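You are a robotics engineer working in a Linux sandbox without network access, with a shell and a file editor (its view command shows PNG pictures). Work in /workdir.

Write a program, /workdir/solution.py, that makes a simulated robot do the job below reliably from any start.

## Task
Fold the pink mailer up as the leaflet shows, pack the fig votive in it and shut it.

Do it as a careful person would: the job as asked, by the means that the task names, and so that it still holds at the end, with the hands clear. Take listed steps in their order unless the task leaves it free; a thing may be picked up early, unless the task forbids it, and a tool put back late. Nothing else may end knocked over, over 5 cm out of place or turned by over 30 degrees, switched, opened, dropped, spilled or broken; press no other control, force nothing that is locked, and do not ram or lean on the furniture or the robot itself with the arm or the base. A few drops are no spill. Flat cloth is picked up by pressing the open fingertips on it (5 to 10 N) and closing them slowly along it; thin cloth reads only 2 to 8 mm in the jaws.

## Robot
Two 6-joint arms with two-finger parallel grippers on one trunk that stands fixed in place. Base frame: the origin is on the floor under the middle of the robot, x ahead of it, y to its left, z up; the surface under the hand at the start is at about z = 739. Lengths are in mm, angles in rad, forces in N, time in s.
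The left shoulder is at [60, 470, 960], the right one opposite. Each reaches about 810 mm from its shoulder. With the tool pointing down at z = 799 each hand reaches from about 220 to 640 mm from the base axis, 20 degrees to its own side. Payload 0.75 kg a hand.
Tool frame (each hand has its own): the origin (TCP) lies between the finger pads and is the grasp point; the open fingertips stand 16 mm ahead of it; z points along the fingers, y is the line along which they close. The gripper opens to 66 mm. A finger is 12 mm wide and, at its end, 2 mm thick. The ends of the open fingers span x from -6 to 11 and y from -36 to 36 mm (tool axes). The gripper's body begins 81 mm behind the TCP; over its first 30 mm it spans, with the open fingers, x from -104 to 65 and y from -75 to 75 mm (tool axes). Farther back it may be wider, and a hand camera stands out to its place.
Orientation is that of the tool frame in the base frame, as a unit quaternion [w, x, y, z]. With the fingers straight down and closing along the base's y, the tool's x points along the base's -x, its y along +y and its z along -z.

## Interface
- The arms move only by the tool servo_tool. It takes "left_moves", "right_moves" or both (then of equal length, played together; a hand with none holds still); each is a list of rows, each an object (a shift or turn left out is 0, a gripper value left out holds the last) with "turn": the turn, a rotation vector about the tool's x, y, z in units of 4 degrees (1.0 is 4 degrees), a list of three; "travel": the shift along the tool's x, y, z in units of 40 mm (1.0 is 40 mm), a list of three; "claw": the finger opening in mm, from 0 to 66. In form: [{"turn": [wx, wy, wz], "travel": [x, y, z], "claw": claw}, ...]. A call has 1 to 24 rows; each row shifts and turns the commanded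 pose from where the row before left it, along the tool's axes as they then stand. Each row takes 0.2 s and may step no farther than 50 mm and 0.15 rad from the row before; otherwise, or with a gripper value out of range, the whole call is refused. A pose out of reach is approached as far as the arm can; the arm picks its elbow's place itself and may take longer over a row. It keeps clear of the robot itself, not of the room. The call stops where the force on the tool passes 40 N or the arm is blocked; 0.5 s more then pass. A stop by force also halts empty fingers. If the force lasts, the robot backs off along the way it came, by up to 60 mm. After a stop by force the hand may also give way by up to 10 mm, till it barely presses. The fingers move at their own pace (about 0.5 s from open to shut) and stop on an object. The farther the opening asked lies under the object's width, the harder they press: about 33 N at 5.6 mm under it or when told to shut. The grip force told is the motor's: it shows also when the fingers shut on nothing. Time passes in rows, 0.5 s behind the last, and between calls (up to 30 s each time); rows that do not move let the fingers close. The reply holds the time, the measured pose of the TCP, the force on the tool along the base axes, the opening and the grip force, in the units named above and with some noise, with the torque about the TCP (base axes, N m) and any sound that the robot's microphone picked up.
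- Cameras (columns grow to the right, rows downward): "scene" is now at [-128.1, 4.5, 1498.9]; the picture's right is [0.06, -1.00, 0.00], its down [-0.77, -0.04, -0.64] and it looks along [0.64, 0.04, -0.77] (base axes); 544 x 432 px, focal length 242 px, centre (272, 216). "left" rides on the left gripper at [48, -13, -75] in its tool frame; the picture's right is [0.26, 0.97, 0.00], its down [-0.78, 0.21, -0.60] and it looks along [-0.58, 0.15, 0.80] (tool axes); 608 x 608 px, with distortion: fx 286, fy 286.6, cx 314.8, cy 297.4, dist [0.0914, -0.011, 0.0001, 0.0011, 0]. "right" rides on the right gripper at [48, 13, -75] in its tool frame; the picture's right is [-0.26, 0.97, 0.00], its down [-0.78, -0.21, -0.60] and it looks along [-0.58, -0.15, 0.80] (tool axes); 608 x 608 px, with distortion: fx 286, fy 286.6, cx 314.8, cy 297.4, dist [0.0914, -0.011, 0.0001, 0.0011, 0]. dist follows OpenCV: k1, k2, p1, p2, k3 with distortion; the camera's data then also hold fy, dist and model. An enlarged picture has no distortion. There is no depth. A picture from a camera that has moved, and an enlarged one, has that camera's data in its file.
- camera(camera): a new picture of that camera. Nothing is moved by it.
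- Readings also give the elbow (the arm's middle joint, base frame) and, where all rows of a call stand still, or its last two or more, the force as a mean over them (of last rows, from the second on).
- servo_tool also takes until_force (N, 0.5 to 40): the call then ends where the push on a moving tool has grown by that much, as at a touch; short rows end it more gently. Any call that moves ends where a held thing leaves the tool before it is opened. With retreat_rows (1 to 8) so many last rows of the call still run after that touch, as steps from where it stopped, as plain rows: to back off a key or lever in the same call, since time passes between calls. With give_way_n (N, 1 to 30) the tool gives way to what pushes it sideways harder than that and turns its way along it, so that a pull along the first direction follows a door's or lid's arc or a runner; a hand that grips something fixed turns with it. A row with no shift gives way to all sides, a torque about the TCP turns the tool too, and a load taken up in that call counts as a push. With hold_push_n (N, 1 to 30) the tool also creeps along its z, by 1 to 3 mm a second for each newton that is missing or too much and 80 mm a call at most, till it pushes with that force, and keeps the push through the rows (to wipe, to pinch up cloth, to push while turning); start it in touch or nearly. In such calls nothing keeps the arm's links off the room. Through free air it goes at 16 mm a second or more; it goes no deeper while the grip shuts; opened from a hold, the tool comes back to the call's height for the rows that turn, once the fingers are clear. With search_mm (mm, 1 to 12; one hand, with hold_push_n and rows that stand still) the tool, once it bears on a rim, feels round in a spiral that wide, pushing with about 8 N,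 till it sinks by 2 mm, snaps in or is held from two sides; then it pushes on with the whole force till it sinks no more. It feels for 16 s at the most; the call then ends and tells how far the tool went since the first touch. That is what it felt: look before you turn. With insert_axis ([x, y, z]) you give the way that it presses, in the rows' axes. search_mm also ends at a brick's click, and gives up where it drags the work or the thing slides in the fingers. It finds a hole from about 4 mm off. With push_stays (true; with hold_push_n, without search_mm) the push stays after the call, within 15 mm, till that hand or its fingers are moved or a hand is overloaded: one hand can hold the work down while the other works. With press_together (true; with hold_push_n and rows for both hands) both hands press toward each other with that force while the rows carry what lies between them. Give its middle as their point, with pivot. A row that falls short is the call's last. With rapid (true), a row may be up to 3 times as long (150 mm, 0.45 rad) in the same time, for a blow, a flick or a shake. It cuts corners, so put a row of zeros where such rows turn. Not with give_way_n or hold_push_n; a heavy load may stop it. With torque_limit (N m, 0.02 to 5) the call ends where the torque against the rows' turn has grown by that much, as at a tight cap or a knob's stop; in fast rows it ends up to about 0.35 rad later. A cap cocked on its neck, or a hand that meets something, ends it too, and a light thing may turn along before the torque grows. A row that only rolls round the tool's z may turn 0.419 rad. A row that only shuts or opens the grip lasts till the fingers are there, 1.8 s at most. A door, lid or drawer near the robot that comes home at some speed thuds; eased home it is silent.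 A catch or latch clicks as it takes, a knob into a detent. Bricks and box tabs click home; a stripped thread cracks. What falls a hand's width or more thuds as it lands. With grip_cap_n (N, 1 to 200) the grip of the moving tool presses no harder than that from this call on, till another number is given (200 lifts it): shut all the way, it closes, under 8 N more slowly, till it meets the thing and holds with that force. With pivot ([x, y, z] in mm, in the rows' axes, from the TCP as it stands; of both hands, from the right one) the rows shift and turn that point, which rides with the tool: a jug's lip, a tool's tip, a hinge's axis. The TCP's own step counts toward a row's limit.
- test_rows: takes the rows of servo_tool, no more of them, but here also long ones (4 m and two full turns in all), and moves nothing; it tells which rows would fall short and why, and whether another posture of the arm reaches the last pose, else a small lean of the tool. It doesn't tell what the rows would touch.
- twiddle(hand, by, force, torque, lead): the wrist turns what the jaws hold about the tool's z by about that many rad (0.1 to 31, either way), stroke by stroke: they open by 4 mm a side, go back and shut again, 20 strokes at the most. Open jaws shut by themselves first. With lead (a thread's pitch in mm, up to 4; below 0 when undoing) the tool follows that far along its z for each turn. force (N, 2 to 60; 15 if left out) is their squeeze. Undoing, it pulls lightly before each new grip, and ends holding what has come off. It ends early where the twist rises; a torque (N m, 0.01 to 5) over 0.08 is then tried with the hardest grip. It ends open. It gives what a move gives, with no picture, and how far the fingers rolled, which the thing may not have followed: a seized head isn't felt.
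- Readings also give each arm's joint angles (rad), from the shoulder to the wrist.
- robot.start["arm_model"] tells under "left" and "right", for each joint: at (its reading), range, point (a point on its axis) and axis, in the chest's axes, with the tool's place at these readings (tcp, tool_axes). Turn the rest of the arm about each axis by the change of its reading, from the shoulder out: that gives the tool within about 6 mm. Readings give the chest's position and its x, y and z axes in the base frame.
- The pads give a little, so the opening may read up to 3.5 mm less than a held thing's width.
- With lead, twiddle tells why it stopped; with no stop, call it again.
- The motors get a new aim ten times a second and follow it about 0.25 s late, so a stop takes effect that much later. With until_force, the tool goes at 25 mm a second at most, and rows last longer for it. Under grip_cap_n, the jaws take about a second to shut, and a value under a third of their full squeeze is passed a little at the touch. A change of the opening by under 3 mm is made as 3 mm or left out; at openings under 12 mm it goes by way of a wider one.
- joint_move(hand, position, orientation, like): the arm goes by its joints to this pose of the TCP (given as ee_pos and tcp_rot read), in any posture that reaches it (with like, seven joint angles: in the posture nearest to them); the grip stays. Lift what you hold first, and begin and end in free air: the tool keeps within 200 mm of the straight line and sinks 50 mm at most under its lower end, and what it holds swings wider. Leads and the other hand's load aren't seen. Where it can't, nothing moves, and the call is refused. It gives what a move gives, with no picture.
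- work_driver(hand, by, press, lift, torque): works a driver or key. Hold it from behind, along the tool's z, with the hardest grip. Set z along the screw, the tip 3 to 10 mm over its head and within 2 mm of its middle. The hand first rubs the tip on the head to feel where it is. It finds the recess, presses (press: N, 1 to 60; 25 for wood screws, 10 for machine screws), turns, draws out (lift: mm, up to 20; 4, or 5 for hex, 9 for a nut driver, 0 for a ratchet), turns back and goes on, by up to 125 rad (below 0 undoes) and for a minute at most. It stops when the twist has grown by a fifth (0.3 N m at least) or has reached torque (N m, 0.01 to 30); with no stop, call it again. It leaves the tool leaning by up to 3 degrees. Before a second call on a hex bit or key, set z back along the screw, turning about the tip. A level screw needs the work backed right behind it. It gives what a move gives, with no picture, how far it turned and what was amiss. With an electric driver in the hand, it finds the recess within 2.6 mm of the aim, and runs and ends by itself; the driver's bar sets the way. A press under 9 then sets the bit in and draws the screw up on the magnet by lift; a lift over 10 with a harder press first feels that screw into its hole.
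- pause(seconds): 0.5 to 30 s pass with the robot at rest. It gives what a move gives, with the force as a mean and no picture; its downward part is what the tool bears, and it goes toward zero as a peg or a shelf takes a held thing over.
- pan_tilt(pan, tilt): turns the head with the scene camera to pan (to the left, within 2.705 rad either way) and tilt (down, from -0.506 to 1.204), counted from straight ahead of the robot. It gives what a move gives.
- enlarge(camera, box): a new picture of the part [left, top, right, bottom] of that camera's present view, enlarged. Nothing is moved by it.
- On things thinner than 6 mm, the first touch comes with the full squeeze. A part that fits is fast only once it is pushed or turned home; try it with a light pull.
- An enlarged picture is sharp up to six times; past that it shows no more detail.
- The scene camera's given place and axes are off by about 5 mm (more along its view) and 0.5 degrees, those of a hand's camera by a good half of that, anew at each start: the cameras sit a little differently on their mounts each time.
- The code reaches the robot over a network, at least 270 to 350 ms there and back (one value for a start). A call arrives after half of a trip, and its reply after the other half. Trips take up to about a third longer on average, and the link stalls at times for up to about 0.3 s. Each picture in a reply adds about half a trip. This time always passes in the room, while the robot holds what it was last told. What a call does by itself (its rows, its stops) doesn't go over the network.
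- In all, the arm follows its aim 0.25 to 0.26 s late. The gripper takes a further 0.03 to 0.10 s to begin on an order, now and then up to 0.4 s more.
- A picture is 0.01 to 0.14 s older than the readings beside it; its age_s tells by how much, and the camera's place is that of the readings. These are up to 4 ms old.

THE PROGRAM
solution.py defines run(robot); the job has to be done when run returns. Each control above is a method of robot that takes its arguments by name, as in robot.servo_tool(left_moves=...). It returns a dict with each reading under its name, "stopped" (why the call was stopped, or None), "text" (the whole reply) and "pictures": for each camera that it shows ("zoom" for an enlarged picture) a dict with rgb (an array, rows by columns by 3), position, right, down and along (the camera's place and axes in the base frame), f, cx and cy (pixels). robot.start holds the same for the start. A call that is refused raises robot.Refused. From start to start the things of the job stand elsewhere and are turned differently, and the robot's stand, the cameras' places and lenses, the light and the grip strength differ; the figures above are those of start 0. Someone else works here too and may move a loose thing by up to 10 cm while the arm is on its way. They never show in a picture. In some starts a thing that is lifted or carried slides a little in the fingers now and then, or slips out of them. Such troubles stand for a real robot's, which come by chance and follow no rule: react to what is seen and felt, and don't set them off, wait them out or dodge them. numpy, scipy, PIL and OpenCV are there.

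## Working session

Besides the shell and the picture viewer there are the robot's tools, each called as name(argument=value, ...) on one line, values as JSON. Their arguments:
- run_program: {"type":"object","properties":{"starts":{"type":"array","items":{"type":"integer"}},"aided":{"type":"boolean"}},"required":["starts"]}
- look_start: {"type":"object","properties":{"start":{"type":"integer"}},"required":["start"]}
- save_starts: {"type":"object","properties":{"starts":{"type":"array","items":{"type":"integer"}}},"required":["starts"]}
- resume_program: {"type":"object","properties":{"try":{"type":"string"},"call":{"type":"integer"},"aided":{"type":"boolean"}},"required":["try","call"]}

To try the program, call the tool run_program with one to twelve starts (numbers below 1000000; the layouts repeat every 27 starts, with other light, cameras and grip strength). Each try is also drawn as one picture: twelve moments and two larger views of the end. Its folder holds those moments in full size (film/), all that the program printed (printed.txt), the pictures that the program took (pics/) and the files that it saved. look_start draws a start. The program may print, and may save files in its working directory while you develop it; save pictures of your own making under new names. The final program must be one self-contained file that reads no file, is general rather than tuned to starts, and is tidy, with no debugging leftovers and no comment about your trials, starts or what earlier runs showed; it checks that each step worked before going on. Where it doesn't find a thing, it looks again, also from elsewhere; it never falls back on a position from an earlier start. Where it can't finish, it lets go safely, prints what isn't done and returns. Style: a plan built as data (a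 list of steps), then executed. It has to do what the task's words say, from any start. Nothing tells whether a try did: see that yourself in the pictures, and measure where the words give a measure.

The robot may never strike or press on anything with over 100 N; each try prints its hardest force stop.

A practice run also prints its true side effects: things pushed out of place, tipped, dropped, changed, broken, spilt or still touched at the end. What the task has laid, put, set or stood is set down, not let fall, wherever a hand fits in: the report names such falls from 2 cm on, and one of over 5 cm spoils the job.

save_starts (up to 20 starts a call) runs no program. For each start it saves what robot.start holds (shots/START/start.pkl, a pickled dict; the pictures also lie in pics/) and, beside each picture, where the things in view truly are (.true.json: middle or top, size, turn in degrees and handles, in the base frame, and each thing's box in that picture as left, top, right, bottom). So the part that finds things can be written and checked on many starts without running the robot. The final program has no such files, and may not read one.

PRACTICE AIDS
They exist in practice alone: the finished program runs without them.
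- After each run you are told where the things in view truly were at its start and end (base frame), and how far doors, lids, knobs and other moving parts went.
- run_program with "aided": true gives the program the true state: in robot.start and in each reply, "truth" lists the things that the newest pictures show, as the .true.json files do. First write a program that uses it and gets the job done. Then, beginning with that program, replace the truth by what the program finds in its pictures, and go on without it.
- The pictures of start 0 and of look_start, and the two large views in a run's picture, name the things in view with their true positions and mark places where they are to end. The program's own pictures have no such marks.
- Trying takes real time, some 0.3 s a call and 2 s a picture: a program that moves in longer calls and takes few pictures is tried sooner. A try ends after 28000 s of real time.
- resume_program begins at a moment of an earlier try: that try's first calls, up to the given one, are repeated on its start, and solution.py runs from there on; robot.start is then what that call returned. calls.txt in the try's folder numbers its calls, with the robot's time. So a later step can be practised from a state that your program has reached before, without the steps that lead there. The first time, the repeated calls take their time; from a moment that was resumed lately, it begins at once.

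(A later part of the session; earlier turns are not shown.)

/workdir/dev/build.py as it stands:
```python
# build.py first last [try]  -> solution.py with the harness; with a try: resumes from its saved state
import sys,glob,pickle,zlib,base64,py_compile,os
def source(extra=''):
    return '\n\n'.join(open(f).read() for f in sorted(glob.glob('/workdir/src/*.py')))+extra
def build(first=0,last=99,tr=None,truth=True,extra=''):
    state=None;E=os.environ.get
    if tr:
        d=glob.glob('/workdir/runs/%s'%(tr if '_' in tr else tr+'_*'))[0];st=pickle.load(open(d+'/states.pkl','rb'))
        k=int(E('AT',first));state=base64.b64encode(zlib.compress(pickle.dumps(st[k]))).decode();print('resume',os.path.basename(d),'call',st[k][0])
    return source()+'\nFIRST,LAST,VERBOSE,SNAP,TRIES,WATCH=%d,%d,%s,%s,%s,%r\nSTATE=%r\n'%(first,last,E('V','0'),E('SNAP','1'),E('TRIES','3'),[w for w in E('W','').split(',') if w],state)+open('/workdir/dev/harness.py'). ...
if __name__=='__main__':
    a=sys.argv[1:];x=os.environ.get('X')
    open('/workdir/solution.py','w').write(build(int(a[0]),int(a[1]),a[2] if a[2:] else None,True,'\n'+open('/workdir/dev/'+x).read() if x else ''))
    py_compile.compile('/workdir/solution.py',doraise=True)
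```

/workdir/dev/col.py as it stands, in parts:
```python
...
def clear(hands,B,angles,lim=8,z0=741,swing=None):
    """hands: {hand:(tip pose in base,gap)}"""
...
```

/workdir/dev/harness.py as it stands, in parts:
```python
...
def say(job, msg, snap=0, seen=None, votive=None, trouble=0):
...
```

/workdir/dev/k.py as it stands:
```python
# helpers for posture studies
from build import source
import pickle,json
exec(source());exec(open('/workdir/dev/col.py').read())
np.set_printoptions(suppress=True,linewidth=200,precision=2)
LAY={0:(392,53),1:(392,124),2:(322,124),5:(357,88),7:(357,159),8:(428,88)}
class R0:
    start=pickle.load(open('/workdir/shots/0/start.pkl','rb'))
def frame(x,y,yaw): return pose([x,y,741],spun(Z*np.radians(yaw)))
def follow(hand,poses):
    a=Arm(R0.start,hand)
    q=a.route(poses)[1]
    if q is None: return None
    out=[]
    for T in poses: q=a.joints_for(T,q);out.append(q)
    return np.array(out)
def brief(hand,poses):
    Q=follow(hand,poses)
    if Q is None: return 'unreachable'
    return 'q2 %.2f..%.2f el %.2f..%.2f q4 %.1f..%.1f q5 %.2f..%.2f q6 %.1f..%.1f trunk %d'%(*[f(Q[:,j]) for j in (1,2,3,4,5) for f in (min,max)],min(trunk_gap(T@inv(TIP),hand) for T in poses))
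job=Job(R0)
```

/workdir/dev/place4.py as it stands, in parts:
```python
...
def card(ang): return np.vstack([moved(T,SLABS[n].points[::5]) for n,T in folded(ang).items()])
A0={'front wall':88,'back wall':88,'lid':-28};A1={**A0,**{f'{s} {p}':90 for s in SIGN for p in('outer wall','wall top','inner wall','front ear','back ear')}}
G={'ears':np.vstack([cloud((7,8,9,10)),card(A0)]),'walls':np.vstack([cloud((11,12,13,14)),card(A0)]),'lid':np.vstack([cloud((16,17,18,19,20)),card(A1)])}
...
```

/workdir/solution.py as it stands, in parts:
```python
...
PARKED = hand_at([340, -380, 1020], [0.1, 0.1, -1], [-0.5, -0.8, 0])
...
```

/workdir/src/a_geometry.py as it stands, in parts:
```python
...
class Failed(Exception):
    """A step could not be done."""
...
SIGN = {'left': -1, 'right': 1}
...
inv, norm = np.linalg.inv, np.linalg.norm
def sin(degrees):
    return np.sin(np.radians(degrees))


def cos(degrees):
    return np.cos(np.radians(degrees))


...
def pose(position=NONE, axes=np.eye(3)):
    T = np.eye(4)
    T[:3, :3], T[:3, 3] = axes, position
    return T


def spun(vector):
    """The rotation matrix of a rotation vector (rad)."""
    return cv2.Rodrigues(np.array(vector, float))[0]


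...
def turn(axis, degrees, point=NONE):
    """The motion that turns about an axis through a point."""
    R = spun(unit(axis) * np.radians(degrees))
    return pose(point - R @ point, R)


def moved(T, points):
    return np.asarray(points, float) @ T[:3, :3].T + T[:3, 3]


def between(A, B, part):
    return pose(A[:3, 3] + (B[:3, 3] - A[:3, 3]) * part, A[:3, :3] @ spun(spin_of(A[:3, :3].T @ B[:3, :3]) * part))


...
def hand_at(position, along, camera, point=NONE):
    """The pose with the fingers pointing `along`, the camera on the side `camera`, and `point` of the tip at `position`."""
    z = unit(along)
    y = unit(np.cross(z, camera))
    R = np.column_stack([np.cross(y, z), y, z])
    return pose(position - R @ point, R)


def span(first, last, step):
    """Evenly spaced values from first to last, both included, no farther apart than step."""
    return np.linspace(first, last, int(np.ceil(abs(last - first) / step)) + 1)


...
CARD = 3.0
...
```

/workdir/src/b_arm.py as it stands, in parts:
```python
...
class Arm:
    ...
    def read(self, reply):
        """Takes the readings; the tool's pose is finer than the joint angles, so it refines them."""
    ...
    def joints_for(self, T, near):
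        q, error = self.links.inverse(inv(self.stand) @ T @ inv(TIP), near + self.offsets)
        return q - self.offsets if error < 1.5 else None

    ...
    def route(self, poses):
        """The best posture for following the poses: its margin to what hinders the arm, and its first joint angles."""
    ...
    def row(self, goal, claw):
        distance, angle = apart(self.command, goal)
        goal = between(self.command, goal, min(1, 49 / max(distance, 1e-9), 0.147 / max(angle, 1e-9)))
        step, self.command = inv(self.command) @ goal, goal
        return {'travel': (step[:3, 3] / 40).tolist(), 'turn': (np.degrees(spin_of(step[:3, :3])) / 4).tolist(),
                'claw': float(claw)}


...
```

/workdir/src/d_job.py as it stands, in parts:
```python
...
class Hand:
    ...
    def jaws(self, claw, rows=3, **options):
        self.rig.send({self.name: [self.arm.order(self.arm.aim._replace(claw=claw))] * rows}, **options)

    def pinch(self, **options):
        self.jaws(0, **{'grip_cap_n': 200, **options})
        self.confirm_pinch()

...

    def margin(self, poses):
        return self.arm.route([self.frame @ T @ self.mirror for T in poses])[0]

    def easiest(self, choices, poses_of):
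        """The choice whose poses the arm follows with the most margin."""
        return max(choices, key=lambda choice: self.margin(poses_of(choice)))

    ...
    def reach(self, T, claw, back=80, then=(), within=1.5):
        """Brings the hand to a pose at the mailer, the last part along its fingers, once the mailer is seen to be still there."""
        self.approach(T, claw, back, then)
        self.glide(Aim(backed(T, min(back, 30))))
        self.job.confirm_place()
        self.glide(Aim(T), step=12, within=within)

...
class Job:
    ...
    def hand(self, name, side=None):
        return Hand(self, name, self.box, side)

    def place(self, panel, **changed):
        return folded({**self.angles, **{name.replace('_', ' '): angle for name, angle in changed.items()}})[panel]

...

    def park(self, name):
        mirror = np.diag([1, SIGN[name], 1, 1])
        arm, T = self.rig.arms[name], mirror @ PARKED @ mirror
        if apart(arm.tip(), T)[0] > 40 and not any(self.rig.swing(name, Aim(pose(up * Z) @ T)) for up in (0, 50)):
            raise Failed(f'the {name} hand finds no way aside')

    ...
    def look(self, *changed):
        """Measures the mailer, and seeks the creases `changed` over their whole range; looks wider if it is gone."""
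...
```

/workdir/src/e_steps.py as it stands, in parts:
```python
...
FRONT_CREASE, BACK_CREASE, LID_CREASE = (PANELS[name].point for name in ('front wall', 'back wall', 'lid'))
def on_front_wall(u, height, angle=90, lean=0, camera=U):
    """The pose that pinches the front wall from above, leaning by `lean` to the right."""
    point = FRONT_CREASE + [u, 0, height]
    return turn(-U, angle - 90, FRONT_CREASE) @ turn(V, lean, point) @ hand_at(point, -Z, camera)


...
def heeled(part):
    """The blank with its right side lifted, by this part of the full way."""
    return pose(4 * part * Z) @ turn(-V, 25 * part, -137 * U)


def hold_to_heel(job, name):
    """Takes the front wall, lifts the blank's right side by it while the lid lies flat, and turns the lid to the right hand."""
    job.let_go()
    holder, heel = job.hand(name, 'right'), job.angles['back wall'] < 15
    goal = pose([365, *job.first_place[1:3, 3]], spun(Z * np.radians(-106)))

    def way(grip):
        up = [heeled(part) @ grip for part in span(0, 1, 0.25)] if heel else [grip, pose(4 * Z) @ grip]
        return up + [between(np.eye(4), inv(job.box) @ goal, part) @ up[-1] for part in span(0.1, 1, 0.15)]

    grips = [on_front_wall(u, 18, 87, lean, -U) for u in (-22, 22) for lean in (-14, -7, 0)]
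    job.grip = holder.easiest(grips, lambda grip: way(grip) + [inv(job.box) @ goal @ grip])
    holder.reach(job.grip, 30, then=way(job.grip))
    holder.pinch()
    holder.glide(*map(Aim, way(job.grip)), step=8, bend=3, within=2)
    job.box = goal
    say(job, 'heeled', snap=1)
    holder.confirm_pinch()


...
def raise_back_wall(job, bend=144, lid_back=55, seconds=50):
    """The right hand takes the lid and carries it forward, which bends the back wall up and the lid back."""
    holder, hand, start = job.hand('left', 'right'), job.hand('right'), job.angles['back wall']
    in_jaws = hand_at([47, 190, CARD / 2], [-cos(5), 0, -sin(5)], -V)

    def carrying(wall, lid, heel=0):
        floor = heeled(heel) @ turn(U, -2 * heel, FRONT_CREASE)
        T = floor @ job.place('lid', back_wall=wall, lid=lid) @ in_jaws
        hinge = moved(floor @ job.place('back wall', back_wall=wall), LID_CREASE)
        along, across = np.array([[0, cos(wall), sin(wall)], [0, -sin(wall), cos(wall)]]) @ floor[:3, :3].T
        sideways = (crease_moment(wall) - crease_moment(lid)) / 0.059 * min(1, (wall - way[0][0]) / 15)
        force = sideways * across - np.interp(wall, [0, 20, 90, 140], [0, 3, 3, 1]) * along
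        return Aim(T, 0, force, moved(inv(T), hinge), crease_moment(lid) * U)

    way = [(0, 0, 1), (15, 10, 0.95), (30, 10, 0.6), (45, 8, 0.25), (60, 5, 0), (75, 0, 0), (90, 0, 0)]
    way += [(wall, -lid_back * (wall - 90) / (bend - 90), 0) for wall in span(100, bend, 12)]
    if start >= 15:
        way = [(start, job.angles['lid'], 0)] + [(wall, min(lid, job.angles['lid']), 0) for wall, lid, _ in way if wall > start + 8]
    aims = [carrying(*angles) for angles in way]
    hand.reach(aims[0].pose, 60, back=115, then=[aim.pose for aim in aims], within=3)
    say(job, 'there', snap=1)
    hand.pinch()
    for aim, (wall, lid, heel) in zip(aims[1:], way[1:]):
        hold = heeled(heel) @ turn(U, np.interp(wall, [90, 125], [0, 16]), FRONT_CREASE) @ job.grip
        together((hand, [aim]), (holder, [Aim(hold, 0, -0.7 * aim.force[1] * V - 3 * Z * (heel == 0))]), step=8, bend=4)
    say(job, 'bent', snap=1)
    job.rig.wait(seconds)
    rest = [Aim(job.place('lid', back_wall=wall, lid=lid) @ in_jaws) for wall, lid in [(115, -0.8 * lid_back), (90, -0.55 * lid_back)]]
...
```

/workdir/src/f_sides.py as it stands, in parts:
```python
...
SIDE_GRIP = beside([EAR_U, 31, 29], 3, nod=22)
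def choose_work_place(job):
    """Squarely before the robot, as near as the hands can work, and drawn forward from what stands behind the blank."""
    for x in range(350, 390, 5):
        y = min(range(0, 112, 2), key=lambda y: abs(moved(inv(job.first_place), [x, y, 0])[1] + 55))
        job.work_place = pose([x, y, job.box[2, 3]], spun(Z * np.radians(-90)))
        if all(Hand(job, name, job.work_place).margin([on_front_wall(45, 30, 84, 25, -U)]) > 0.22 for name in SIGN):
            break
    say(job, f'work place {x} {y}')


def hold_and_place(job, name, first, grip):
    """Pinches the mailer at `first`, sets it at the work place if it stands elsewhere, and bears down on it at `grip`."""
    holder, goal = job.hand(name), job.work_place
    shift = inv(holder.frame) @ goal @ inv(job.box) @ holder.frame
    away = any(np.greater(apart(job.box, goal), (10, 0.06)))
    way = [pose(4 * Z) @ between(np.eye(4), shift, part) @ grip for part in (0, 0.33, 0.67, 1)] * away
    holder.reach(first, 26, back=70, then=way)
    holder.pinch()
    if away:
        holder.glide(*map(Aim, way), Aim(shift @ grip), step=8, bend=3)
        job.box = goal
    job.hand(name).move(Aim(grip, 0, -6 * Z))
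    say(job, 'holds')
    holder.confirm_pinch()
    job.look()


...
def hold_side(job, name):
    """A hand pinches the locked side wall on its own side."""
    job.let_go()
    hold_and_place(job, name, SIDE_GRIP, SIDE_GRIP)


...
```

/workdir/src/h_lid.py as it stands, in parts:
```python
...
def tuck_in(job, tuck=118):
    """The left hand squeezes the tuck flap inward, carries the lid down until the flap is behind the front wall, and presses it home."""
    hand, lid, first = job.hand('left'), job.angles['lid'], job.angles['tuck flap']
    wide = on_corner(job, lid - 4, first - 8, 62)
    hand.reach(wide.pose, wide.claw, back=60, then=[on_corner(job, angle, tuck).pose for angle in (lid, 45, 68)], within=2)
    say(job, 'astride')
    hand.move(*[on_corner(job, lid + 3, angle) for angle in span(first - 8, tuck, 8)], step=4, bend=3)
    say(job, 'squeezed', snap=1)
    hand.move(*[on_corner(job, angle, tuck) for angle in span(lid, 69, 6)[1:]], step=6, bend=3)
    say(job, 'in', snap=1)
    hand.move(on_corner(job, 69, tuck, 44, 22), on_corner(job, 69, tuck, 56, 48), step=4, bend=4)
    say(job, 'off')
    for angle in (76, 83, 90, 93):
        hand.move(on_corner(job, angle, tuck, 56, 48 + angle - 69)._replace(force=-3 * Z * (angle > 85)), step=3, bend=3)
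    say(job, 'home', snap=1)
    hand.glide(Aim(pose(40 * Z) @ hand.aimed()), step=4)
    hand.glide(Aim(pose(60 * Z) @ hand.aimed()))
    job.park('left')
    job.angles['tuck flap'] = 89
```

```bash
cd /workdir/dev; cat > heel2.py <<'EOF'
from place4 import *
from k import _box
for h in SIGN:
    a=job.rig.arms[h];m=np.diag([1,SIGN[h],1,1]);a.q=a.joints_for(m@PARKED@m,a.q)
def heeled(part,H=27): return pose(4*part*Z)@turn(-V,H*part,-137*U)
w=[(0,0,1),(15,10,.95),(30,10,.6),(45,8,.25),(60,5,0),(75,0,0),(90,0,0)]+[(a,-55*(a-90)/54,0) for a in span(100,144,12)]
def way(sw):
    in_jaws=turn(Z,sw,[47,190,0])@hand_at([47,190,CARD/2],[-cos(5),0,-sin(5)],-V)
    return [heeled(h)@turn(U,-2*h,FRONT_CREASE)@job.place('lid',back_wall=a,lid=l)@in_jaws for a,l,h in w]
B=frame(355,53,-106)
for u in (-22,0,22):
  for lean in (-21,-14,-7,0):
    g=on_front_wall(u,18,87,lean,-U);row=[]
    for sw in (0,-10):
        r=[]
        for T,(a,l,h) in zip(way(sw),w):
            Lh=heeled(h)@turn(U,np.interp(a,[90,125],[0,16]),FRONT_CREASE)@g
            ang={'front wall':87-np.interp(a,[90,125],[0,16]),'back wall':a,'lid':l}
            r+=[(d,k,a) for k,d in clear({'left':(B@Lh,2),'right':(B@T,2)},B@heeled(h),ang,lim=30) if k[0]=='L' or (k[0]=='l' and 'fing' not in k and 'trunk' not in k)]
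        row.append('%d %s %d'%min(r or [(99,'',0)]))
    ms=[]
    for n,(x0,y0) in LAY.items():
        y=max(53,y0-(42-(355-x0)));G=frame(355,y,-106);F=frame(x0,y0,-45)
        P=[F@heeled(p)@g for p in (0,.5,1)]+[between(F,G,p)@heeled(1)@g for p in (.33,.66,1)]+[G@g,G@turn(U,16,FRONT_CREASE)@g]
        ms.append(int(100*max(job.rig.arms['left'].route(P)[0],-.99)))
    print(u,lean,row,ms)
print({n:max(53,y0-(42-(355-x0))) for n,(x0,y0) in LAY.items()})
EOF
python3 heel2.py
```

```text
-22 -21 ['10 l cam/left front ear 0', '10 l cam/left front ear 0'] [-36, -35, -70, -34, -34, -36]
-22 -14 ['17 l cam/left front ear 0', '17 l cam/left front ear 0'] [-99, -99, -99, -99, -99, -99]
-22 -7 ['23 l cam/left front ear 15', '23 l cam/left front ear 15'] [-18, -45, -47, -26, -42, -15]
-22 0 ['25 l rail/lid 144', '25 l rail/lid 144'] [6, 0, -10, 0, -9, 7]
0 -21 ['9 l cam/front wall 100', '9 l cam/front wall 100'] [-35, -34, -40, -34, -37, -36]
0 -14 ['17 l cam/front wall 122', '17 l cam/front wall 122'] [-41, -99, -99, -99, -99, -39]
0 -7 ['22 l cam/front wall 100', '22 l cam/front wall 100'] [-10, -16, -29, -17, -44, -8]
0 0 ['20 Ldummy/Rrail 90', '21 Ldummy/Rrail 90'] [11, 8, -2, 7, -1, 13]
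22 -21 ['8 l cam/front wall 100', '8 l cam/front wall 100'] [-35, -33, -38, -33, -39, -40]
22 -14 ['15 l cam/front wall 15', '15 l cam/front wall 15'] [-45, -38, -99, -45, -99, -42]
22 -7 ['13 Ldummy/Rrail 144', '16 Ldummy/Rrail 90'] [-2, -8, -20, -9, -18, -1]
22 0 ['5 Ldummy/Rrail 144', '9 Ldummy/Rrail 144'] [1, 3, 0, 1, 1, 2]
{0: 53, 1: 53, 2: 115, 5: 53, 7: 115, 8: 53}
```

```bash
cd /workdir/dev; sed -i 's/^for u in (-22,0,22):/for u in (-44,-22,0):/; s/for lean in (-21,-14,-7,0):/for lean in (0,6,12,18):/' heel2.py; cat >> heel2.py <<'EOF'
for n in (0,2,7):
    x0,y0=LAY[n];g=on_front_wall(-22,18,87,6,-U);y=max(53,y0-(42-(355-x0)));G=frame(355,y,-106);F=frame(x0,y0,-45)
    print(n,brief('left',[F@heeled(p)@g for p in (0,.5,1)]+[between(F,G,p)@heeled(1)@g for p in (.33,.66,1)]+[G@g,G@turn(U,16,FRONT_CREASE)@g]))
EOF
python3 heel2.py
```

```text
-44 0 ['24 l rail/left lid wing 144', '24 l rail/left lid wing 144'] [-1, -7, -28, -7, -17, 0]
-44 6 ['24 l rail/lid 144', '24 l rail/lid 144'] [18, 13, -13, 12, 3, 19]
-44 12 ['22 l rail/lid 144', '22 l rail/lid 144'] [25, 27, -1, 26, 22, 27]
-44 18 ['20 l rail/lid 144', '20 l rail/lid 144'] [20, 23, 9, 22, 22, 22]
-22 0 ['25 l rail/lid 144', '25 l rail/lid 144'] [6, 0, -10, 0, -9, 7]
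-22 6 ['24 l rail/lid 144', '24 l rail/lid 144'] [18, 20, 10, 19, 11, 20]
-22 12 ['14 Ldummy/Rrail 144', '16 Ldummy/Rrail 90'] [14, 16, 14, 15, 15, 15]
-22 18 ['3 Ldummy/Rrail 144', '7 Ldummy/Rrail 144'] [-4, 12, 10, 11, 11, 10]
0 0 ['20 Ldummy/Rrail 90', '21 Ldummy/Rrail 90'] [11, 8, -2, 7, -1, 13]
0 6 ['8 Ldummy/Rrail 144', '11 Ldummy/Rrail 133'] [8, 10, 7, 8, 8, 9]
0 12 ['0 Ldummy/Rrail 144', '1 Ldummy/Rrail 144'] [-4, 6, 4, 4, 5, 4]
0 18 ['-6 Ldummy/Rrail 144', '-8 Ldummy/Rrail 144'] [-99, 1, 0, 0, 1, -99]
{0: 53, 1: 53, 2: 115, 5: 53, 7: 115, 8: 53}
0 q2 0.36..0.92 el 1.07..1.95 q4 -0.5..0.5 q5 0.49..1.27 q6 -1.4..0.5 trunk 21
2 q2 0.20..0.63 el 1.65..2.22 q4 -0.6..0.5 q5 0.35..0.98 q6 -1.5..0.8 trunk 21
7 q2 0.18..0.60 el 1.70..2.25 q4 -0.6..0.5 q5 0.34..0.95 q6 -1.5..0.6 trunk 21
```

```bash
cd /workdir; python3 - <<'EOF'
p='src/e_steps.py';s=open(p).read()
s=s.replace("turn(-V, 25 * part, -137 * U)","turn(-V, 27 * part, -137 * U)")
s=s.replace("""    goal = pose([365, *job.first_place[1:3, 3]], spun(Z * np.radians(-106)))
""","""    goal = job.place_ahead(355, -106, U, 30, lowest=53)
""")
s=s.replace("grips = [on_front_wall(u, 18, 87, lean, -U) for u in (-22, 22) for lean in (-14, -7, 0)]","grips = [on_front_wall(u, 18, 87, lean, -U) for u, lean in [(-22, 5), (-22, 10), (-32, 9)]]")
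s=s.replace("""    in_jaws = hand_at([47, 190, CARD / 2], [-cos(5), 0, -sin(5)], -V)

    def carrying(wall, lid, heel=0):
""","""
    def carrying(in_jaws, wall, lid, heel=0):
""")
s=s.replace("""    aims = [carrying(*angles) for angles in way]
""","""    grips = [hand_at([47, 190, CARD / 2], [-1, swerve, -0.09], -V) for swerve in (0, 0.1, 0.2)]
    in_jaws = hand.easiest(grips, lambda grip: [carrying(grip, *angles).pose for angles in way])
    aims = [carrying(in_jaws, *angles) for angles in way]
""")
open(p,'w').write(s)
p='src/d_job.py';s=open(p).read()
s=s.replace("""    def park(self, name):""",'''    def place_ahead(self, x, yaw, axis, offset, lowest=0):
        """A place for the mailer at this x and yaw that lies by `offset` along an axis of the blank from where that lay."""
        y = min(range(lowest, 120), key=lambda y: abs(moved(inv(self.first_place), [x, y, 0]) @ axis - offset))
        return pose([x, y, self.box[2, 3]], spun(Z * np.radians(yaw)))

    def park(self, name):''')
open(p,'w').write(s)
p='src/f_sides.py';s=open(p).read()
s=s.replace("""        y = min(range(0, 112, 2), key=lambda y: abs(moved(inv(job.first_place), [x, y, 0])[1] + 55))
        job.work_place = pose([x, y, job.box[2, 3]], spun(Z * np.radians(-90)))
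""","""        job.work_place = job.place_ahead(x, -90, V, -55)
""").replace("    say(job, f'work place {x} {y}')\n","")
open(p,'w').write(s)
p='src/h_lid.py';s=open(p).read()
s=s.replace("hand.reach(wide.pose, wide.claw, back=60,","hand.reach(wide.pose, wide.claw, back=100,")
open(p,'w').write(s)
EOF
cd dev; export OMP_NUM_THREADS=1 OPENBLAS_NUM_THREADS=1; (python3 dry2.py 4 30 0 1 > /tmp/d1 2>&1 & python3 dry2.py 4 30 2 7 > /tmp/d2 2>&1; wait); cat /tmp/d1 /tmp/d2 | cut -c1-230 | grep -v "ear:\|inner wall:"; python3 build.py 0 99
```

```text
  work [350.  17.]
start 0 [392.  53.] 272 calls 570 s
    6 set the front wall: l rail/back wall 6
    21 tuck the lid in: l cam/tuck flap -1; l cam/left lid wing 5; ~l fing-1/tuck flap 0
  work [360.  78.]
start 1 [392. 124.] 272 calls 570 s
    6 set the front wall: l rail/back wall 6
    16 pack the fig votive: r fing-1/votives 14; r cam/votives 16
    21 tuck the lid in: l cam/tuck flap -1; l cam/left lid wing 4; ~l fing-1/tuck flap -9
  work [350.  18.]
start 2 [322. 124.] 272 calls 572 s
    21 tuck the lid in: l cam/tuck flap -1; l cam/left lid wing 5; ~l fing-1/tuck flap 0
  work [360.  78.]
start 7 [357. 159.] 272 calls 571 s
    16 pack the fig votive: r rail/right lid wing 4; r cam/votives 13
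    21 tuck the lid in: l cam/tuck flap -1; l cam/left lid wing 5; ~l fing-1/tuck flap -2
```

run_program(starts=[0,2,7], aided=true)

```text
start 0: the program ran to its end; ended at 796 s after 368 calls; force stops 0; side effects: vt mailer left side is still touched; vt mailer left inner is still touched; picture: runs/059_start0/film.png
truly, at the start (base frame, mm): pink mailer middle [392.0, 53.0, 742.0], turned -45.0 degrees; fig votive middle [608.0, -151.0, 768.0], turned 139.0 degrees; pink mailer inside top [395.0, 56.0, 744.0], turned -45.0 degrees; pink mailer left back ear middle [375.0, 191.0, 743.0], turned to -0.0 degrees (shut 90.0, open 0.0); pink mailer left lid wing middle [444.0, 244.0, 743.0], turned to 0.0 degrees (shut 90.0, open 0.0); pink mailer left outer wall middle [309.0, 137.0, 742.0], turned to -0.0 degrees (shut 90.0, open 0.0); pink mailer left wall top middle [286.0, 160.0, 742.0], turned to -0.0 degrees (shut 90.0, open 0.0); pink mailer back wall middle [453.0, 114.0, 743.0], turned to 0.2 degrees (shut 90.0, open 0.0); pink mailer left inner wall middle [263.0, 183.0, 742.0], turned to -0.0 degrees (shut 90.0, open 0.0); grey silicone mat middle [482.0, 125.0, 741.0], turned -135.0 degrees; pink mailer lid middle [513.0, 174.0, 743.0], turned to 0.1 degrees (shut 90.0, open 0.0); pink mailer right front ear middle [410.0, -84.0, 742.0], turned to 0.0 degrees (shut 90.0, open 0.0); pink mailer front wall middle [332.0, -7.0, 742.0], turned to 0.0 degrees (shut 90.0, open 0.0); pink mailer left front ear middle [255.0, 71.0, 742.0], turned to 0.0 degrees (shut 90.0, open 0.0); pink mailer tuck flap middle [570.0, 231.0, 744.0], turned to -0.0 degrees (shut 90.0, open 0.0); pink mailer right outer wall middle [476.0, -30.0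, 742.0], turned to -0.0 degrees (shut 90.0, open 0.0)
truly, at the end (base frame, mm): pink mailer middle [370.0, -11.0, 744.0], turned -88.0 degrees; fig votive middle [607.0, -151.0, 768.0], turned 139.0 degrees; pink mailer inside top [374.0, -11.0, 746.0], turned -88.0 degrees; pink mailer left back ear middle [398.0, 76.0, 770.0], turned to 89.5 degrees (shut 90.0, open 0.0); pink mailer left inner wall middle [366.0, 71.0, 773.0], turned to 95.6 degrees (shut 90.0, open 0.0); pink mailer left outer wall middle [366.0, 78.0, 772.0], turned to 89.6 degrees (shut 90.0, open 0.0); pink mailer left wall top middle [366.0, 75.0, 802.0], turned to 84.9 degrees (shut 90.0, open 0.0); pink mailer left front ear middle [334.0, 73.0, 771.0], turned to 89.5 degrees (shut 90.0, open 0.0); pink mailer left lid wing middle [448.0, 93.0, 850.0], turned to 1.3 degrees (shut 90.0, open 0.0); pink mailer back wall middle [426.0, -8.0, 774.0], turned to 89.9 degrees (shut 90.0, open 0.0); grey silicone mat middle [482.0, 125.0, 741.0], turned -135.0 degrees; pink mailer lid middle [453.0, -5.0, 851.0], turned to -28.3 degrees (shut 90.0, open 0.0); pink mailer front wall middle [313.0, -13.0, 773.0], turned to 88.0 degrees (shut 90.0, open 0.0); pink mailer right back ear middle [405.0, -94.0, 774.0], turned to 89.4 degrees (shut 90.0, open 0.0); pink mailer right front ear middle [341.0, -97.0, 775.0], turned to 88.8 degrees (shut 90.0, open 0.0); pink mailer tuck flap middle [491.0, -2.0, 922.0], turned to -0.6 degrees (shut 90.0, open 0.0)
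truly, parts that move: pink mailer left back ear turns from 90 (shut) to 0 (open) degrees: -0 at the start, -20.4 to 153.9 on the way, 89.5 at the end; pink mailer left lid wing turns from 90 (shut) to 0 (open) degrees: 0 at the start, 0 to 1.4 on the way, 1.3 at the end; pink mailer left outer wall turns from 90 (shut) to 0 (open) degrees: -0 at the start, -0 to 90.4 on the way, 89.6 at the end; pink mailer left wall top turns from 90 (shut) to 0 (open) degrees: -0 at the start, -0 to 98.5 on the way, 84.9 at the end; pink mailer back wall turns from 90 (shut) to 0 (open) degrees: 0.2 at the start, -2.1 to 145 on the way, 89.9 at the end; pink mailer left inner wall turns from 90 (shut) to 0 (open) degrees: -0 at the start, -0 to 110.3 on the way, 95.6 at the end; pink mailer lid turns from 90 (shut) to 0 (open) degrees: 0.1 at the start, -51.6 to 14.5 on the way, -28.3 at the end; pink mailer right front ear turns from 90 (shut) to 0 (open) degrees: 0 at the start, -11.5 to 154.7 on the way, 88.8 at the end
== 0 find the blank (0, 0s)
  seen 620 0.80 err -4,0,1 
== 1 gauge the left arm (7, 6s)
== 2 gauge the right arm (59, 102s)
== 3 settle the frame (111, 188s)
  seen 620 0.80 err -2,-2,0 
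  mine-true [-6.   2.7  0.9]
== 4 choose where to work (112, 188s)
  work [360.   4.]
== 5 lift the front wall (113, 188s)
   [140 stop: row 3 (left hand): the held thing left the tool; the commanded p]
   [142 stop: row 4 (left hand): the held thing left the tool; the commanded p]
  end box 0,0,0 0/0 fig 290,6,27/0 
== 6 set the front wall (150, 276s)
  end box 0,0,0 0/0 
== 7 raise the back wall (165, 353s)
  seen 472 0.99 err 0,0,0 Lbe+9 Rbe+9
  end box 0,0,1 0/0 f=92 b=81 lid=-30 Lbe=-9 Rbe=-9 
== 8 fold the right back ear (198, 466s)
  seen 601 0.97 err 0,0,0 Lbe+9
  seen 469 0.97 err 0,0,0 Lbe+9 Rbe+9
  seen 441 0.93 err -1,1,0 Lbe+9 Rbe+9
  seen 407 0.95 err -1,1,0 Lbe+9
  end box 1,-1,0 0/0 f=87 b=72 Rbe=90 
== 9 fold the right front ear (223, 514s)
  seen 386 0.94 err 0,1,0 Lbe+9
  end box 0,-1,0 0/0 Rfe=89 
== 10 fold the left back ear (233, 538s)
  seen 533 0.96 err 0,0,0 Lbe+9
  seen 417 0.96 err 0,1,0 Lbe+9
  seen 406 0.96 err 0,0,0 Lbe+9
  end box 1,-1,0 0/0 Lbe=88 
== 11 fold the left front ear (255, 582s)
  end box 1,0,0 0/0 Lfe=90 
== 12 raise the left outer wall (265, 606s)
  end box 0,-1,0 0/0 Lo=43 
== 13 raise the right outer wall (278, 635s)
  end box 1,-1,0 0/0 Ro=43 
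== 14 lock the left inner wall (305, 685s)
   [331 heard click, click]
  seen 389 0.97 err 1,2,0 Rbe-4
  end box -1,-2,2 0/1 b=90 Lo=90 Lt=81 Li=98 Rbe=93 
== 15 lock the right inner wall (335, 745s)
TROUBLE the left hand does not hold the card ['take_hold:737', 'hold_side:1118', 'hold_and_place:1098', 'pinch:650']
  TROUBLE the left hand does not hold the card box 2,1,2 0/1 Rbe=90 |l -83,32,29 e2,1,0 r0,0,0 F-1,-3,2 g8 
TROUBLE the left hand does not hold the card ['take_hold:737', 'hold_side:1118', 'hold_and_place:1098', 'pinch:650']
  TROUBLE the left hand does not hold the card box 1,2,2 -1/1 Lt=84 |l -85,33,30 e0,2,1 r0,0,0 F-4,-2,4 g8 
TROUBLE the left hand does not hold the card ['take_hold:737', 'hold_side:1118', 'hold_and_place:1098', 'pinch:650']
  TROUBLE the left hand does not hold the card box 2,0,2 -1/1 Li=96 |l -83,31,29 e1,0,0 r0,0,0 F-6,-3,3 g8 
FAILED the left hand does not hold the card

start 2: the program ran to its end; ended at 419 s after 207 calls; force stops 1, the hardest at 44 N; side effects: none; picture: runs/059_start2/film.png
truly, at the start (base frame, mm): pink mailer middle [322.0, 124.0, 742.0], turned -45.0 degrees; fig votive middle [546.0, -90.0, 768.0], turned -23.0 degrees; pink mailer inside top [325.0, 127.0, 744.0], turned -45.0 degrees; pink mailer back wall middle [383.0, 185.0, 743.0], turned to 0.2 degrees (shut 90.0, open 0.0); grey silicone mat middle [411.0, 195.0, 741.0], turned -135.0 degrees; pink mailer left back ear middle [304.0, 261.0, 743.0], turned to -0.0 degrees (shut 90.0, open 0.0); pink mailer lid middle [442.0, 244.0, 743.0], turned to 0.1 degrees (shut 90.0, open 0.0); pink mailer left lid wing middle [373.0, 315.0, 743.0], turned to 0.0 degrees (shut 90.0, open 0.0); pink mailer left outer wall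 middle [238.0, 207.0, 742.0], turned to -0.0 degrees (shut 90.0, open 0.0); pink mailer right back ear middle [459.0, 106.0, 743.0], turned to -0.0 degrees (shut 90.0, open 0.0); pink mailer left wall top middle [215.0, 230.0, 742.0], turned to -0.0 degrees (shut 90.0, open 0.0); pink mailer right lid wing middle [513.0, 175.0, 743.0], turned to 0.0 degrees (shut 90.0, open 0.0); pink mailer right outer wall middle [405.0, 40.0, 742.0], turned to -0.0 degrees (shut 90.0, open 0.0); pink mailer tuck flap middle [499.0, 301.0, 744.0], turned to -0.0 degrees (shut 90.0, open 0.0); pink mailer front wall middle [261.0, 63.0, 742.0], turned to 0.0 degrees (shut 90.0, open 0.0); pink mailer left inner wall middle [192.0, 253.0, 742.0], turned to -0.0 degrees (shut 90.0, open 0.0)
truly, at the end (base frame, mm): pink mailer middle [331.0, 155.0, 742.0], turned -41.0 degrees; fig votive middle [546.0, -90.0, 768.0], turned -23.0 degrees; pink mailer inside top [334.0, 158.0, 744.0], turned -41.0 degrees; pink mailer front wall middle [276.0, 92.0, 752.0], turned to 19.4 degrees (shut 90.0, open 0.0); pink mailer right front ear middle [359.0, 20.0, 751.0], turned to 0.1 degrees (shut 90.0, open 0.0); pink mailer right outer wall middle [420.0, 77.0, 742.0], turned to 0.0 degrees (shut 90.0, open 0.0); pink mailer right wall top middle [444.0, 55.0, 742.0], turned to -0.0 degrees (shut 90.0, open 0.0); pink mailer left front ear middle [194.0, 165.0, 751.0], turned to -0.3 degrees (shut 90.0, open 0.0); pink mailer right inner wall middle [469.0, 34.0, 742.0], turned to -0.0 degrees (shut 90.0, open 0.0); grey silicone mat middle [411.0, 195.0, 741.0], turned -135.0 degrees; pink mailer back wall middle [388.0, 219.0, 743.0], turned to 0.3 degrees (shut 90.0, open 0.0); pink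 mailer right back ear middle [470.0, 146.0, 743.0], turned to 0.1 degrees (shut 90.0, open 0.0); pink mailer left outer wall middle [243.0, 233.0, 743.0], turned to 0.5 degrees (shut 90.0, open 0.0); pink mailer left wall top middle [218.0, 254.0, 743.0], turned to -0.0 degrees (shut 90.0, open 0.0); pink mailer left back ear middle [305.0, 291.0, 743.0], turned to 0.4 degrees (shut 90.0, open 0.0); pink mailer left inner wall middle [194.0, 276.0, 743.0], turned to -0.0 degrees (shut 90.0, open 0.0)
truly, parts that move: pink mailer back wall turns from 90 (shut) to 0 (open) degrees: 0.2 at the start, -1.7 to 0.5 on the way, 0.3 at the end; pink mailer left back ear turns from 90 (shut) to 0 (open) degrees: -0 at the start, -0 to 0.4 on the way, 0.4 at the end; pink mailer lid turns from 90 (shut) to 0 (open) degrees: 0.1 at the start, -0.2 to 0.1 on the way, -0.1 at the end; pink mailer left lid wing turns from 90 (shut) to 0 (open) degrees: 0 at the start, 0 to 0.1 on the way, 0.1 at the end; pink mailer left outer wall turns from 90 (shut) to 0 (open) degrees: -0 at the start, -0 to 0.5 on the way, 0.5 at the end; pink mailer right back ear turns from 90 (shut) to 0 (open) degrees: -0 at the start, -0 to 0.1 on the way, 0.1 at the end; pink mailer left wall top turns from 90 (shut) to 0 (open) degrees: -0 at the start, -0 to -0 on the way, -0 at the end; pink mailer right lid wing turns from 90 (shut) to 0 (open) degrees: 0 at the start, 0 to 0 on the way, 0 at the end
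== 0 find the blank (0, 0s)
  seen 497 0.96 err 2,-1,0 
== 1 gauge the left arm (7, 6s)
== 2 gauge the right arm (59, 109s)
== 3 settle the frame (111, 197s)
  seen 497 0.96 err 8,2,0 
  mine-true [ 7.8 -6.5  5.4]
== 4 choose where to work (112, 197s)
  work [360.  10.]
== 5 lift the front wall (113, 197s)
TROUBLE the card does not stand as it should []
  TROUBLE the card does not stand as it should box -1,-1,1 0/1 fig 311,-4,27/0 
  seen 193 0.90 err 1,1,0 f-9
   [167 stop: row 21 (left hand): the held thing left the tool; the commanded ]
TROUBLE the card does not stand as it should []
  TROUBLE the card does not stand as it should box -1,-1,1 0/1 
   [206 stop: row 12 (left hand): the force on the tool passed its limit at 44]
TROUBLE stopped in row 12 (left hand): the force on the tool passed its limit at 44 N (the readings are from after the stop); the commanded pose is now the measured one ['lift_front_wall:962', 'move:637', 'move:375']
  TROUBLE stopped in row 12 (left hand): the force on the tool passed its limit at 44 N (the readings are from after the stop); the commanded pose is now the measured one box -4,19,0 1/0 f=19 |l 39,-64,21 e-1,-8,18 r-31,0,0 F3,0,-2 g48 
FAILED stopped in row 12 (left hand): the force on the tool passed its limit at 44 N (the readings are from after the stop); the commanded pose is now the measured one

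start 7: the program ran to its end; ended at 781 s after 359 calls; force stops 0; side effects: vt mailer left side is still touched; vt mailer left inner is still touched; picture: runs/059_start7/film.png
truly, at the start (base frame, mm): pink mailer middle [357.0, 159.0, 742.0], turned -45.0 degrees; fig votive middle [577.0, -18.0, 768.0], turned -37.0 degrees; pink mailer inside top [360.0, 162.0, 744.0], turned -45.0 degrees; pink mailer left back ear middle [339.0, 297.0, 743.0], turned to -0.0 degrees (shut 90.0, open 0.0); pink mailer left outer wall middle [274.0, 243.0, 742.0], turned to -0.0 degrees (shut 90.0, open 0.0); pink mailer back wall middle [418.0, 220.0, 743.0], turned to 0.2 degrees (shut 90.0, open 0.0); pink mailer left wall top middle [250.0, 266.0, 742.0], turned to -0.0 degrees (shut 90.0, open 0.0); grey silicone mat middle [446.0, 231.0, 741.0], turned -135.0 degrees; pink mailer left lid wing middle [408.0, 350.0, 743.0], turned to 0.0 degrees (shut 90.0, open 0.0); pink mailer left inner wall middle [228.0, 289.0, 742.0], turned to -0.0 degrees (shut 90.0, open 0.0); pink mailer lid middle [478.0, 280.0, 743.0], turned to 0.1 degrees (shut 90.0, open 0.0); pink mailer left front ear middle [220.0, 177.0, 742.0], turned to 0.0 degrees (shut 90.0, open 0.0); pink mailer front wall middle [296.0, 99.0, 742.0], turned to 0.0 degrees (shut 90.0, open 0.0); pink mailer right back ear middle [495.0, 141.0, 743.0], turned to -0.0 degrees (shut 90.0, open 0.0); pink mailer right outer wall middle [441.0, 76.0, 742.0], turned to -0.0 degrees (shut 90.0, open 0.0); pink mailer right lid wing middle [548.0, 210.0, 743.0], turned to 0.0 degrees (shut 90.0, open 0.0)
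truly, at the end (base frame, mm): pink mailer middle [385.0, 51.0, 744.0], turned -87.0 degrees; fig votive middle [577.0, -19.0, 768.0], turned -37.0 degrees; pink mailer inside top [389.0, 51.0, 746.0], turned -87.0 degrees; pink mailer left back ear middle [412.0, 138.0, 771.0], turned to 89.5 degrees (shut 90.0, open 0.0); pink mailer left inner wall middle [380.0, 133.0, 773.0], turned to 96.6 degrees (shut 90.0, open 0.0); pink mailer left outer wall middle [380.0, 140.0, 772.0], turned to 89.6 degrees (shut 90.0, open 0.0); pink mailer left wall top middle [380.0, 137.0, 802.0], turned to 83.8 degrees (shut 90.0, open 0.0); pink mailer left front ear middle [348.0, 135.0, 771.0], turned to 89.5 degrees (shut 90.0, open 0.0); pink mailer left lid wing middle [460.0, 155.0, 852.0], turned to 0.8 degrees (shut 90.0, open 0.0); pink mailer back wall middle [442.0, 54.0, 774.0], turned to 88.7 degrees (shut 90.0, open 0.0); grey silicone mat middle [446.0, 230.0, 741.0], turned -135.0 degrees; pink mailer lid middle [464.0, 57.0, 853.0], turned to -22.5 degrees (shut 90.0, open 0.0); pink mailer front wall middle [327.0, 48.0, 773.0], turned to 88.0 degrees (shut 90.0, open 0.0); pink mailer right back ear middle [421.0, -32.0, 775.0], turned to 89.3 degrees (shut 90.0, open 0.0); pink mailer tuck flap middle [497.0, 60.0, 927.0], turned to -1.4 degrees (shut 90.0, open 0.0); pink mailer right front ear middle [356.0, -36.0, 775.0], turned to 87.2 degrees (shut 90.0, open 0.0)
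truly, parts that move: pink mailer left back ear turns from 90 (shut) to 0 (open) degrees: -0 at the start, -10.2 to 154.2 on the way, 89.5 at the end; pink mailer left outer wall turns from 90 (shut) to 0 (open) degrees: -0 at the start, -0 to 90.4 on the way, 89.6 at the end; pink mailer back wall turns from 90 (shut) to 0 (open) degrees: 0.2 at the start, -2.3 to 141 on the way, 88.7 at the end; pink mailer left wall top turns from 90 (shut) to 0 (open) degrees: -0 at the start, -0 to 98.9 on the way, 83.8 at the end; pink mailer left lid wing turns from 90 (shut) to 0 (open) degrees: 0 at the start, 0 to 1.4 on the way, 0.8 at the end; pink mailer left inner wall turns from 90 (shut) to 0 (open) degrees: -0 at the start, -0 to 109.3 on the way, 96.6 at the end; pink mailer lid turns from 90 (shut) to 0 (open) degrees: 0.1 at the start, -42.6 to 14.7 on the way, -22.5 at the end; pink mailer left front ear turns from 90 (shut) to 0 (open) degrees: 0 at the start, -11.3 to 156.6 on the way, 89.5 at the end
== 0 find the blank (0, 0s)
  seen 491 0.85 err 2,-1,0 
== 1 gauge the left arm (7, 5s)
== 2 gauge the right arm (59, 105s)
== 3 settle the frame (111, 187s)
  seen 491 0.84 err -5,-4,0 
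  mine-true [-4.6 -1.2  0.5]
== 4 choose where to work (112, 187s)
  work [375.  58.]
== 5 lift the front wall (113, 187s)
   [137 stop: row 4 (left hand): the held thing left the tool; the commanded p]
   [139 stop: row 3 (left hand): the held thing left the tool; the commanded p]
  end box 0,0,0 0/0 fig 279,23,27/0 f=64 
== 6 set the front wall (147, 272s)
  end box 0,-1,0 0/0 f=85 
== 7 raise the back wall (161, 348s)
  seen 443 0.97 err -1,3,1 
  end box 1,-3,2 -1/1 f=91 b=79 lid=-24 
== 8 fold the right back ear (194, 460s)
  end box 1,-2,0 0/0 f=88 b=70 Rbe=90 
== 9 fold the right front ear (218, 508s)
  end box 1,-2,0 0/0 Rfe=87 
== 10 fold the left back ear (228, 533s)
  seen 404 0.95 err 0,2,0 lid-4
  end box 1,-1,0 0/0 Lbe=89 
== 11 fold the left front ear (252, 578s)
  end box 0,-2,0 0/1 Lfe=90 
== 12 raise the left outer wall (262, 602s)
  end box 0,-2,0 -1/0 Lo=42 
== 13 raise the right outer wall (274, 629s)
  end box 1,-2,0 0/0 Ro=42 
== 14 lock the left inner wall (298, 676s)
  seen 470 0.95 err 1,3,-1 
   [320 heard click, click]
  seen 398 0.96 err 1,3,0 
  end box -1,-3,3 0/2 b=89 Li=98 
== 15 lock the right inner wall (324, 728s)
TROUBLE the left hand does not hold the card ['take_hold:737', 'hold_side:1118', 'hold_and_place:1098', 'pinch:650']
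  TROUBLE the left hand does not hold the card box 0,-1,2 0/1 Lo=90 Lt=82 |l -86,32,29 e-1,1,0 r0,0,0 F2,1,7 g8 
TROUBLE the left hand does not hold the card ['take_hold:737', 'hold_side:1118', 'hold_and_place:1098', 'pinch:650']
  TROUBLE the left hand does not hold the card box 2,0,2 1/1 |l -83,32,28 e2,1,-1 r0,0,0 F-2,-2,4 g8 
TROUBLE the left hand does not hold the card ['take_hold:737', 'hold_side:1118', 'hold_and_place:1098', 'pinch:650']
  TROUBLE the left hand does not hold the card box 2,-1,2 0/1 |l -84,32,30 e1,1,1 r0,0,0 F-5,-3,2 g8 
FAILED the left hand does not hold the card
```

```bash
cd /workdir; python3 - <<'EOF'
p='src/d_job.py';s=open(p).read()
old=s[s.index("    def pinch(self, **options):"):s.index("    def margin(self, poses):")]
s=s.replace(old,'''    def pinch(self, layers=1, **options):
        self.jaws(0, **{'grip_cap_n': 200, **options})
        self.confirm_pinch(layers)

    def confirm_pinch(self, layers=1):
        if self.arm.gap > layers * CARD + 2:
            self.jaws(0, rows=5)
        if not 0.8 < self.arm.gap < layers * CARD + 2:
            raise Failed(f'the {self.name} hand does not hold the card')

''')
open(p,'w').write(s)
p='src/f_sides.py';s=open(p).read()
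s=s.replace("def hold_and_place(job, name, first, grip):","def hold_and_place(job, name, first, grip, layers=1):").replace("    holder.pinch()\n    if away","    holder.pinch(layers)\n    if away").replace("    holder.confirm_pinch()\n    job.look()","    holder.confirm_pinch(layers)\n    job.look()").replace("SIDE_GRIP, SIDE_GRIP)","SIDE_GRIP, SIDE_GRIP, layers=3)")
open(p,'w').write(s)
EOF
cd dev; V=1 TRIES=1 python3 build.py 5 5 059_start2
```

```text
resume 059_start2 call 113
```

resume_program(try="059_start2", call=113, aided=true)

```text
start 2: the program ran to its end; ended at 284 s after 34 calls; force stops 0; side effects: none; picture: runs/060_start2/film.png
truly, at the start (base frame, mm): pink mailer middle [322.0, 124.0, 742.0], turned -45.0 degrees; fig votive middle [546.0, -90.0, 768.0], turned -23.0 degrees; pink mailer inside top [325.0, 127.0, 744.0], turned -45.0 degrees; pink mailer back wall middle [383.0, 185.0, 743.0], turned to 0.2 degrees (shut 90.0, open 0.0); grey silicone mat middle [411.0, 195.0, 741.0], turned -135.0 degrees; pink mailer left back ear middle [304.0, 261.0, 743.0], turned to -0.0 degrees (shut 90.0, open 0.0); pink mailer lid middle [442.0, 244.0, 743.0], turned to 0.1 degrees (shut 90.0, open 0.0); pink mailer left lid wing middle [373.0, 315.0, 743.0], turned to 0.0 degrees (shut 90.0, open 0.0); pink mailer left outer wall middle [238.0, 207.0, 742.0], turned to -0.0 degrees (shut 90.0, open 0.0); pink mailer right back ear middle [459.0, 106.0, 743.0], turned to -0.0 degrees (shut 90.0, open 0.0); pink mailer left wall top middle [215.0, 230.0, 742.0], turned to -0.0 degrees (shut 90.0, open 0.0); pink mailer right lid wing middle [513.0, 175.0, 743.0], turned to 0.0 degrees (shut 90.0, open 0.0); pink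 mailer right outer wall middle [405.0, 40.0, 742.0], turned to -0.0 degrees (shut 90.0, open 0.0); pink mailer tuck flap middle [499.0, 301.0, 744.0], turned to -0.0 degrees (shut 90.0, open 0.0); pink mailer front wall middle [261.0, 63.0, 742.0], turned to 0.0 degrees (shut 90.0, open 0.0); pink mailer left inner wall middle [192.0, 253.0, 742.0], turned to -0.0 degrees (shut 90.0, open 0.0)
truly, at the end (base frame, mm): pink mailer middle [345.0, 149.0, 743.0], turned -45.0 degrees; fig votive middle [546.0, -90.0, 768.0], turned -23.0 degrees; pink mailer inside top [348.0, 152.0, 744.0], turned -45.0 degrees; stencil wallet middle [457.0, 605.0, 907.0], turned -135.0 degrees; pink mailer left lid wing middle [397.0, 340.0, 743.0], turned to 0.0 degrees (shut 90.0, open 0.0); pink mailer left back ear middle [327.0, 287.0, 743.0], turned to 0.0 degrees (shut 90.0, open 0.0); pink mailer left inner wall middle [216.0, 279.0, 743.0], turned to -0.0 degrees (shut 90.0, open 0.0); pink mailer left wall top middle [239.0, 256.0, 743.0], turned to -0.0 degrees (shut 90.0, open 0.0); pink mailer left outer wall middle [262.0, 233.0, 743.0], turned to 0.1 degrees (shut 90.0, open 0.0); baking paper roll middle [404.0, 679.0, 887.0], turned -135.0 degrees; pink mailer lid middle [466.0, 270.0, 743.0], turned to -0.2 degrees (shut 90.0, open 0.0); cling film box middle [360.0, 706.0, 932.0], turned -135.0 degrees; pink mailer back wall middle [406.0, 210.0, 743.0], turned to -0.4 degrees (shut 90.0, open 0.0); pink mailer tuck flap middle [523.0, 327.0, 743.0], turned to -0.1 degrees (shut 90.0, open 0.0); grey silicone mat middle [411.0, 195.0, 741.0], turned -135.0 degrees; olive craft mat middle [539.0, 458.0, 740.0], turned -135.0 degrees
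truly, parts that move: pink mailer back wall turns from 90 (shut) to 0 (open) degrees: 0.2 at the start, -1.3 to 0.4 on the way, -0.4 at the end; pink mailer left back ear turns from 90 (shut) to 0 (open) degrees: -0 at the start, -0 to -0 on the way, 0 at the end; pink mailer lid turns from 90 (shut) to 0 (open) degrees: 0.1 at the start, -0.3 to 0.1 on the way, -0.2 at the end; pink mailer left lid wing turns from 90 (shut) to 0 (open) degrees: 0 at the start, 0 to 0 on the way, 0 at the end; pink mailer left outer wall turns from 90 (shut) to 0 (open) degrees: -0 at the start, -0 to 0.2 on the way, 0.1 at the end; pink mailer right back ear turns from 90 (shut) to 0 (open) degrees: -0 at the start, -0 to -0 on the way, 0 at the end; pink mailer left wall top turns from 90 (shut) to 0 (open) degrees: -0 at the start, -0 to -0 on the way, -0 at the end; pink mailer right lid wing turns from 90 (shut) to 0 (open) degrees: 0 at the start, 0 to 0 on the way, 0 at the end
== 5 lift the front wall (113, 200s)
  seen 203 0.94 err 0,0,0 
  pinned box 0,0,0 0/0 fig 310,7,27/0 |l 40,-86,2 e0,1,0 r0,0,0 F3,-1,22 g66 
  hooked box 0,0,0 0/0 f=2 |l 40,-84,3 e0,-1,0 r0,0,0 F10,-3,9 g61 
  stroked box 0,-4,0 -1/0 |l 35,-68,4 e-5,4,-20 r2,1,0 F-4,-1,4 g0 
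  stroked box -1,-7,0 -1/0 f=5 |l 36,-67,4 e-4,4,-18 r2,1,0 F-6,-2,6 g0 
  wedged box -2,22,0 0/0 f=9 |l 38,-73,8 e-2,-18,4 r-1,0,0 F7,-12,10 g37 
  seen 426 0.13 err 1,-45,0 
  seen 480 0.91 err 0,1,0 
TROUBLE the card does not stand as it should []
  TROUBLE the card does not stand as it should box 0,-1,1 0/1 
FAILED the card does not stand as it should
```

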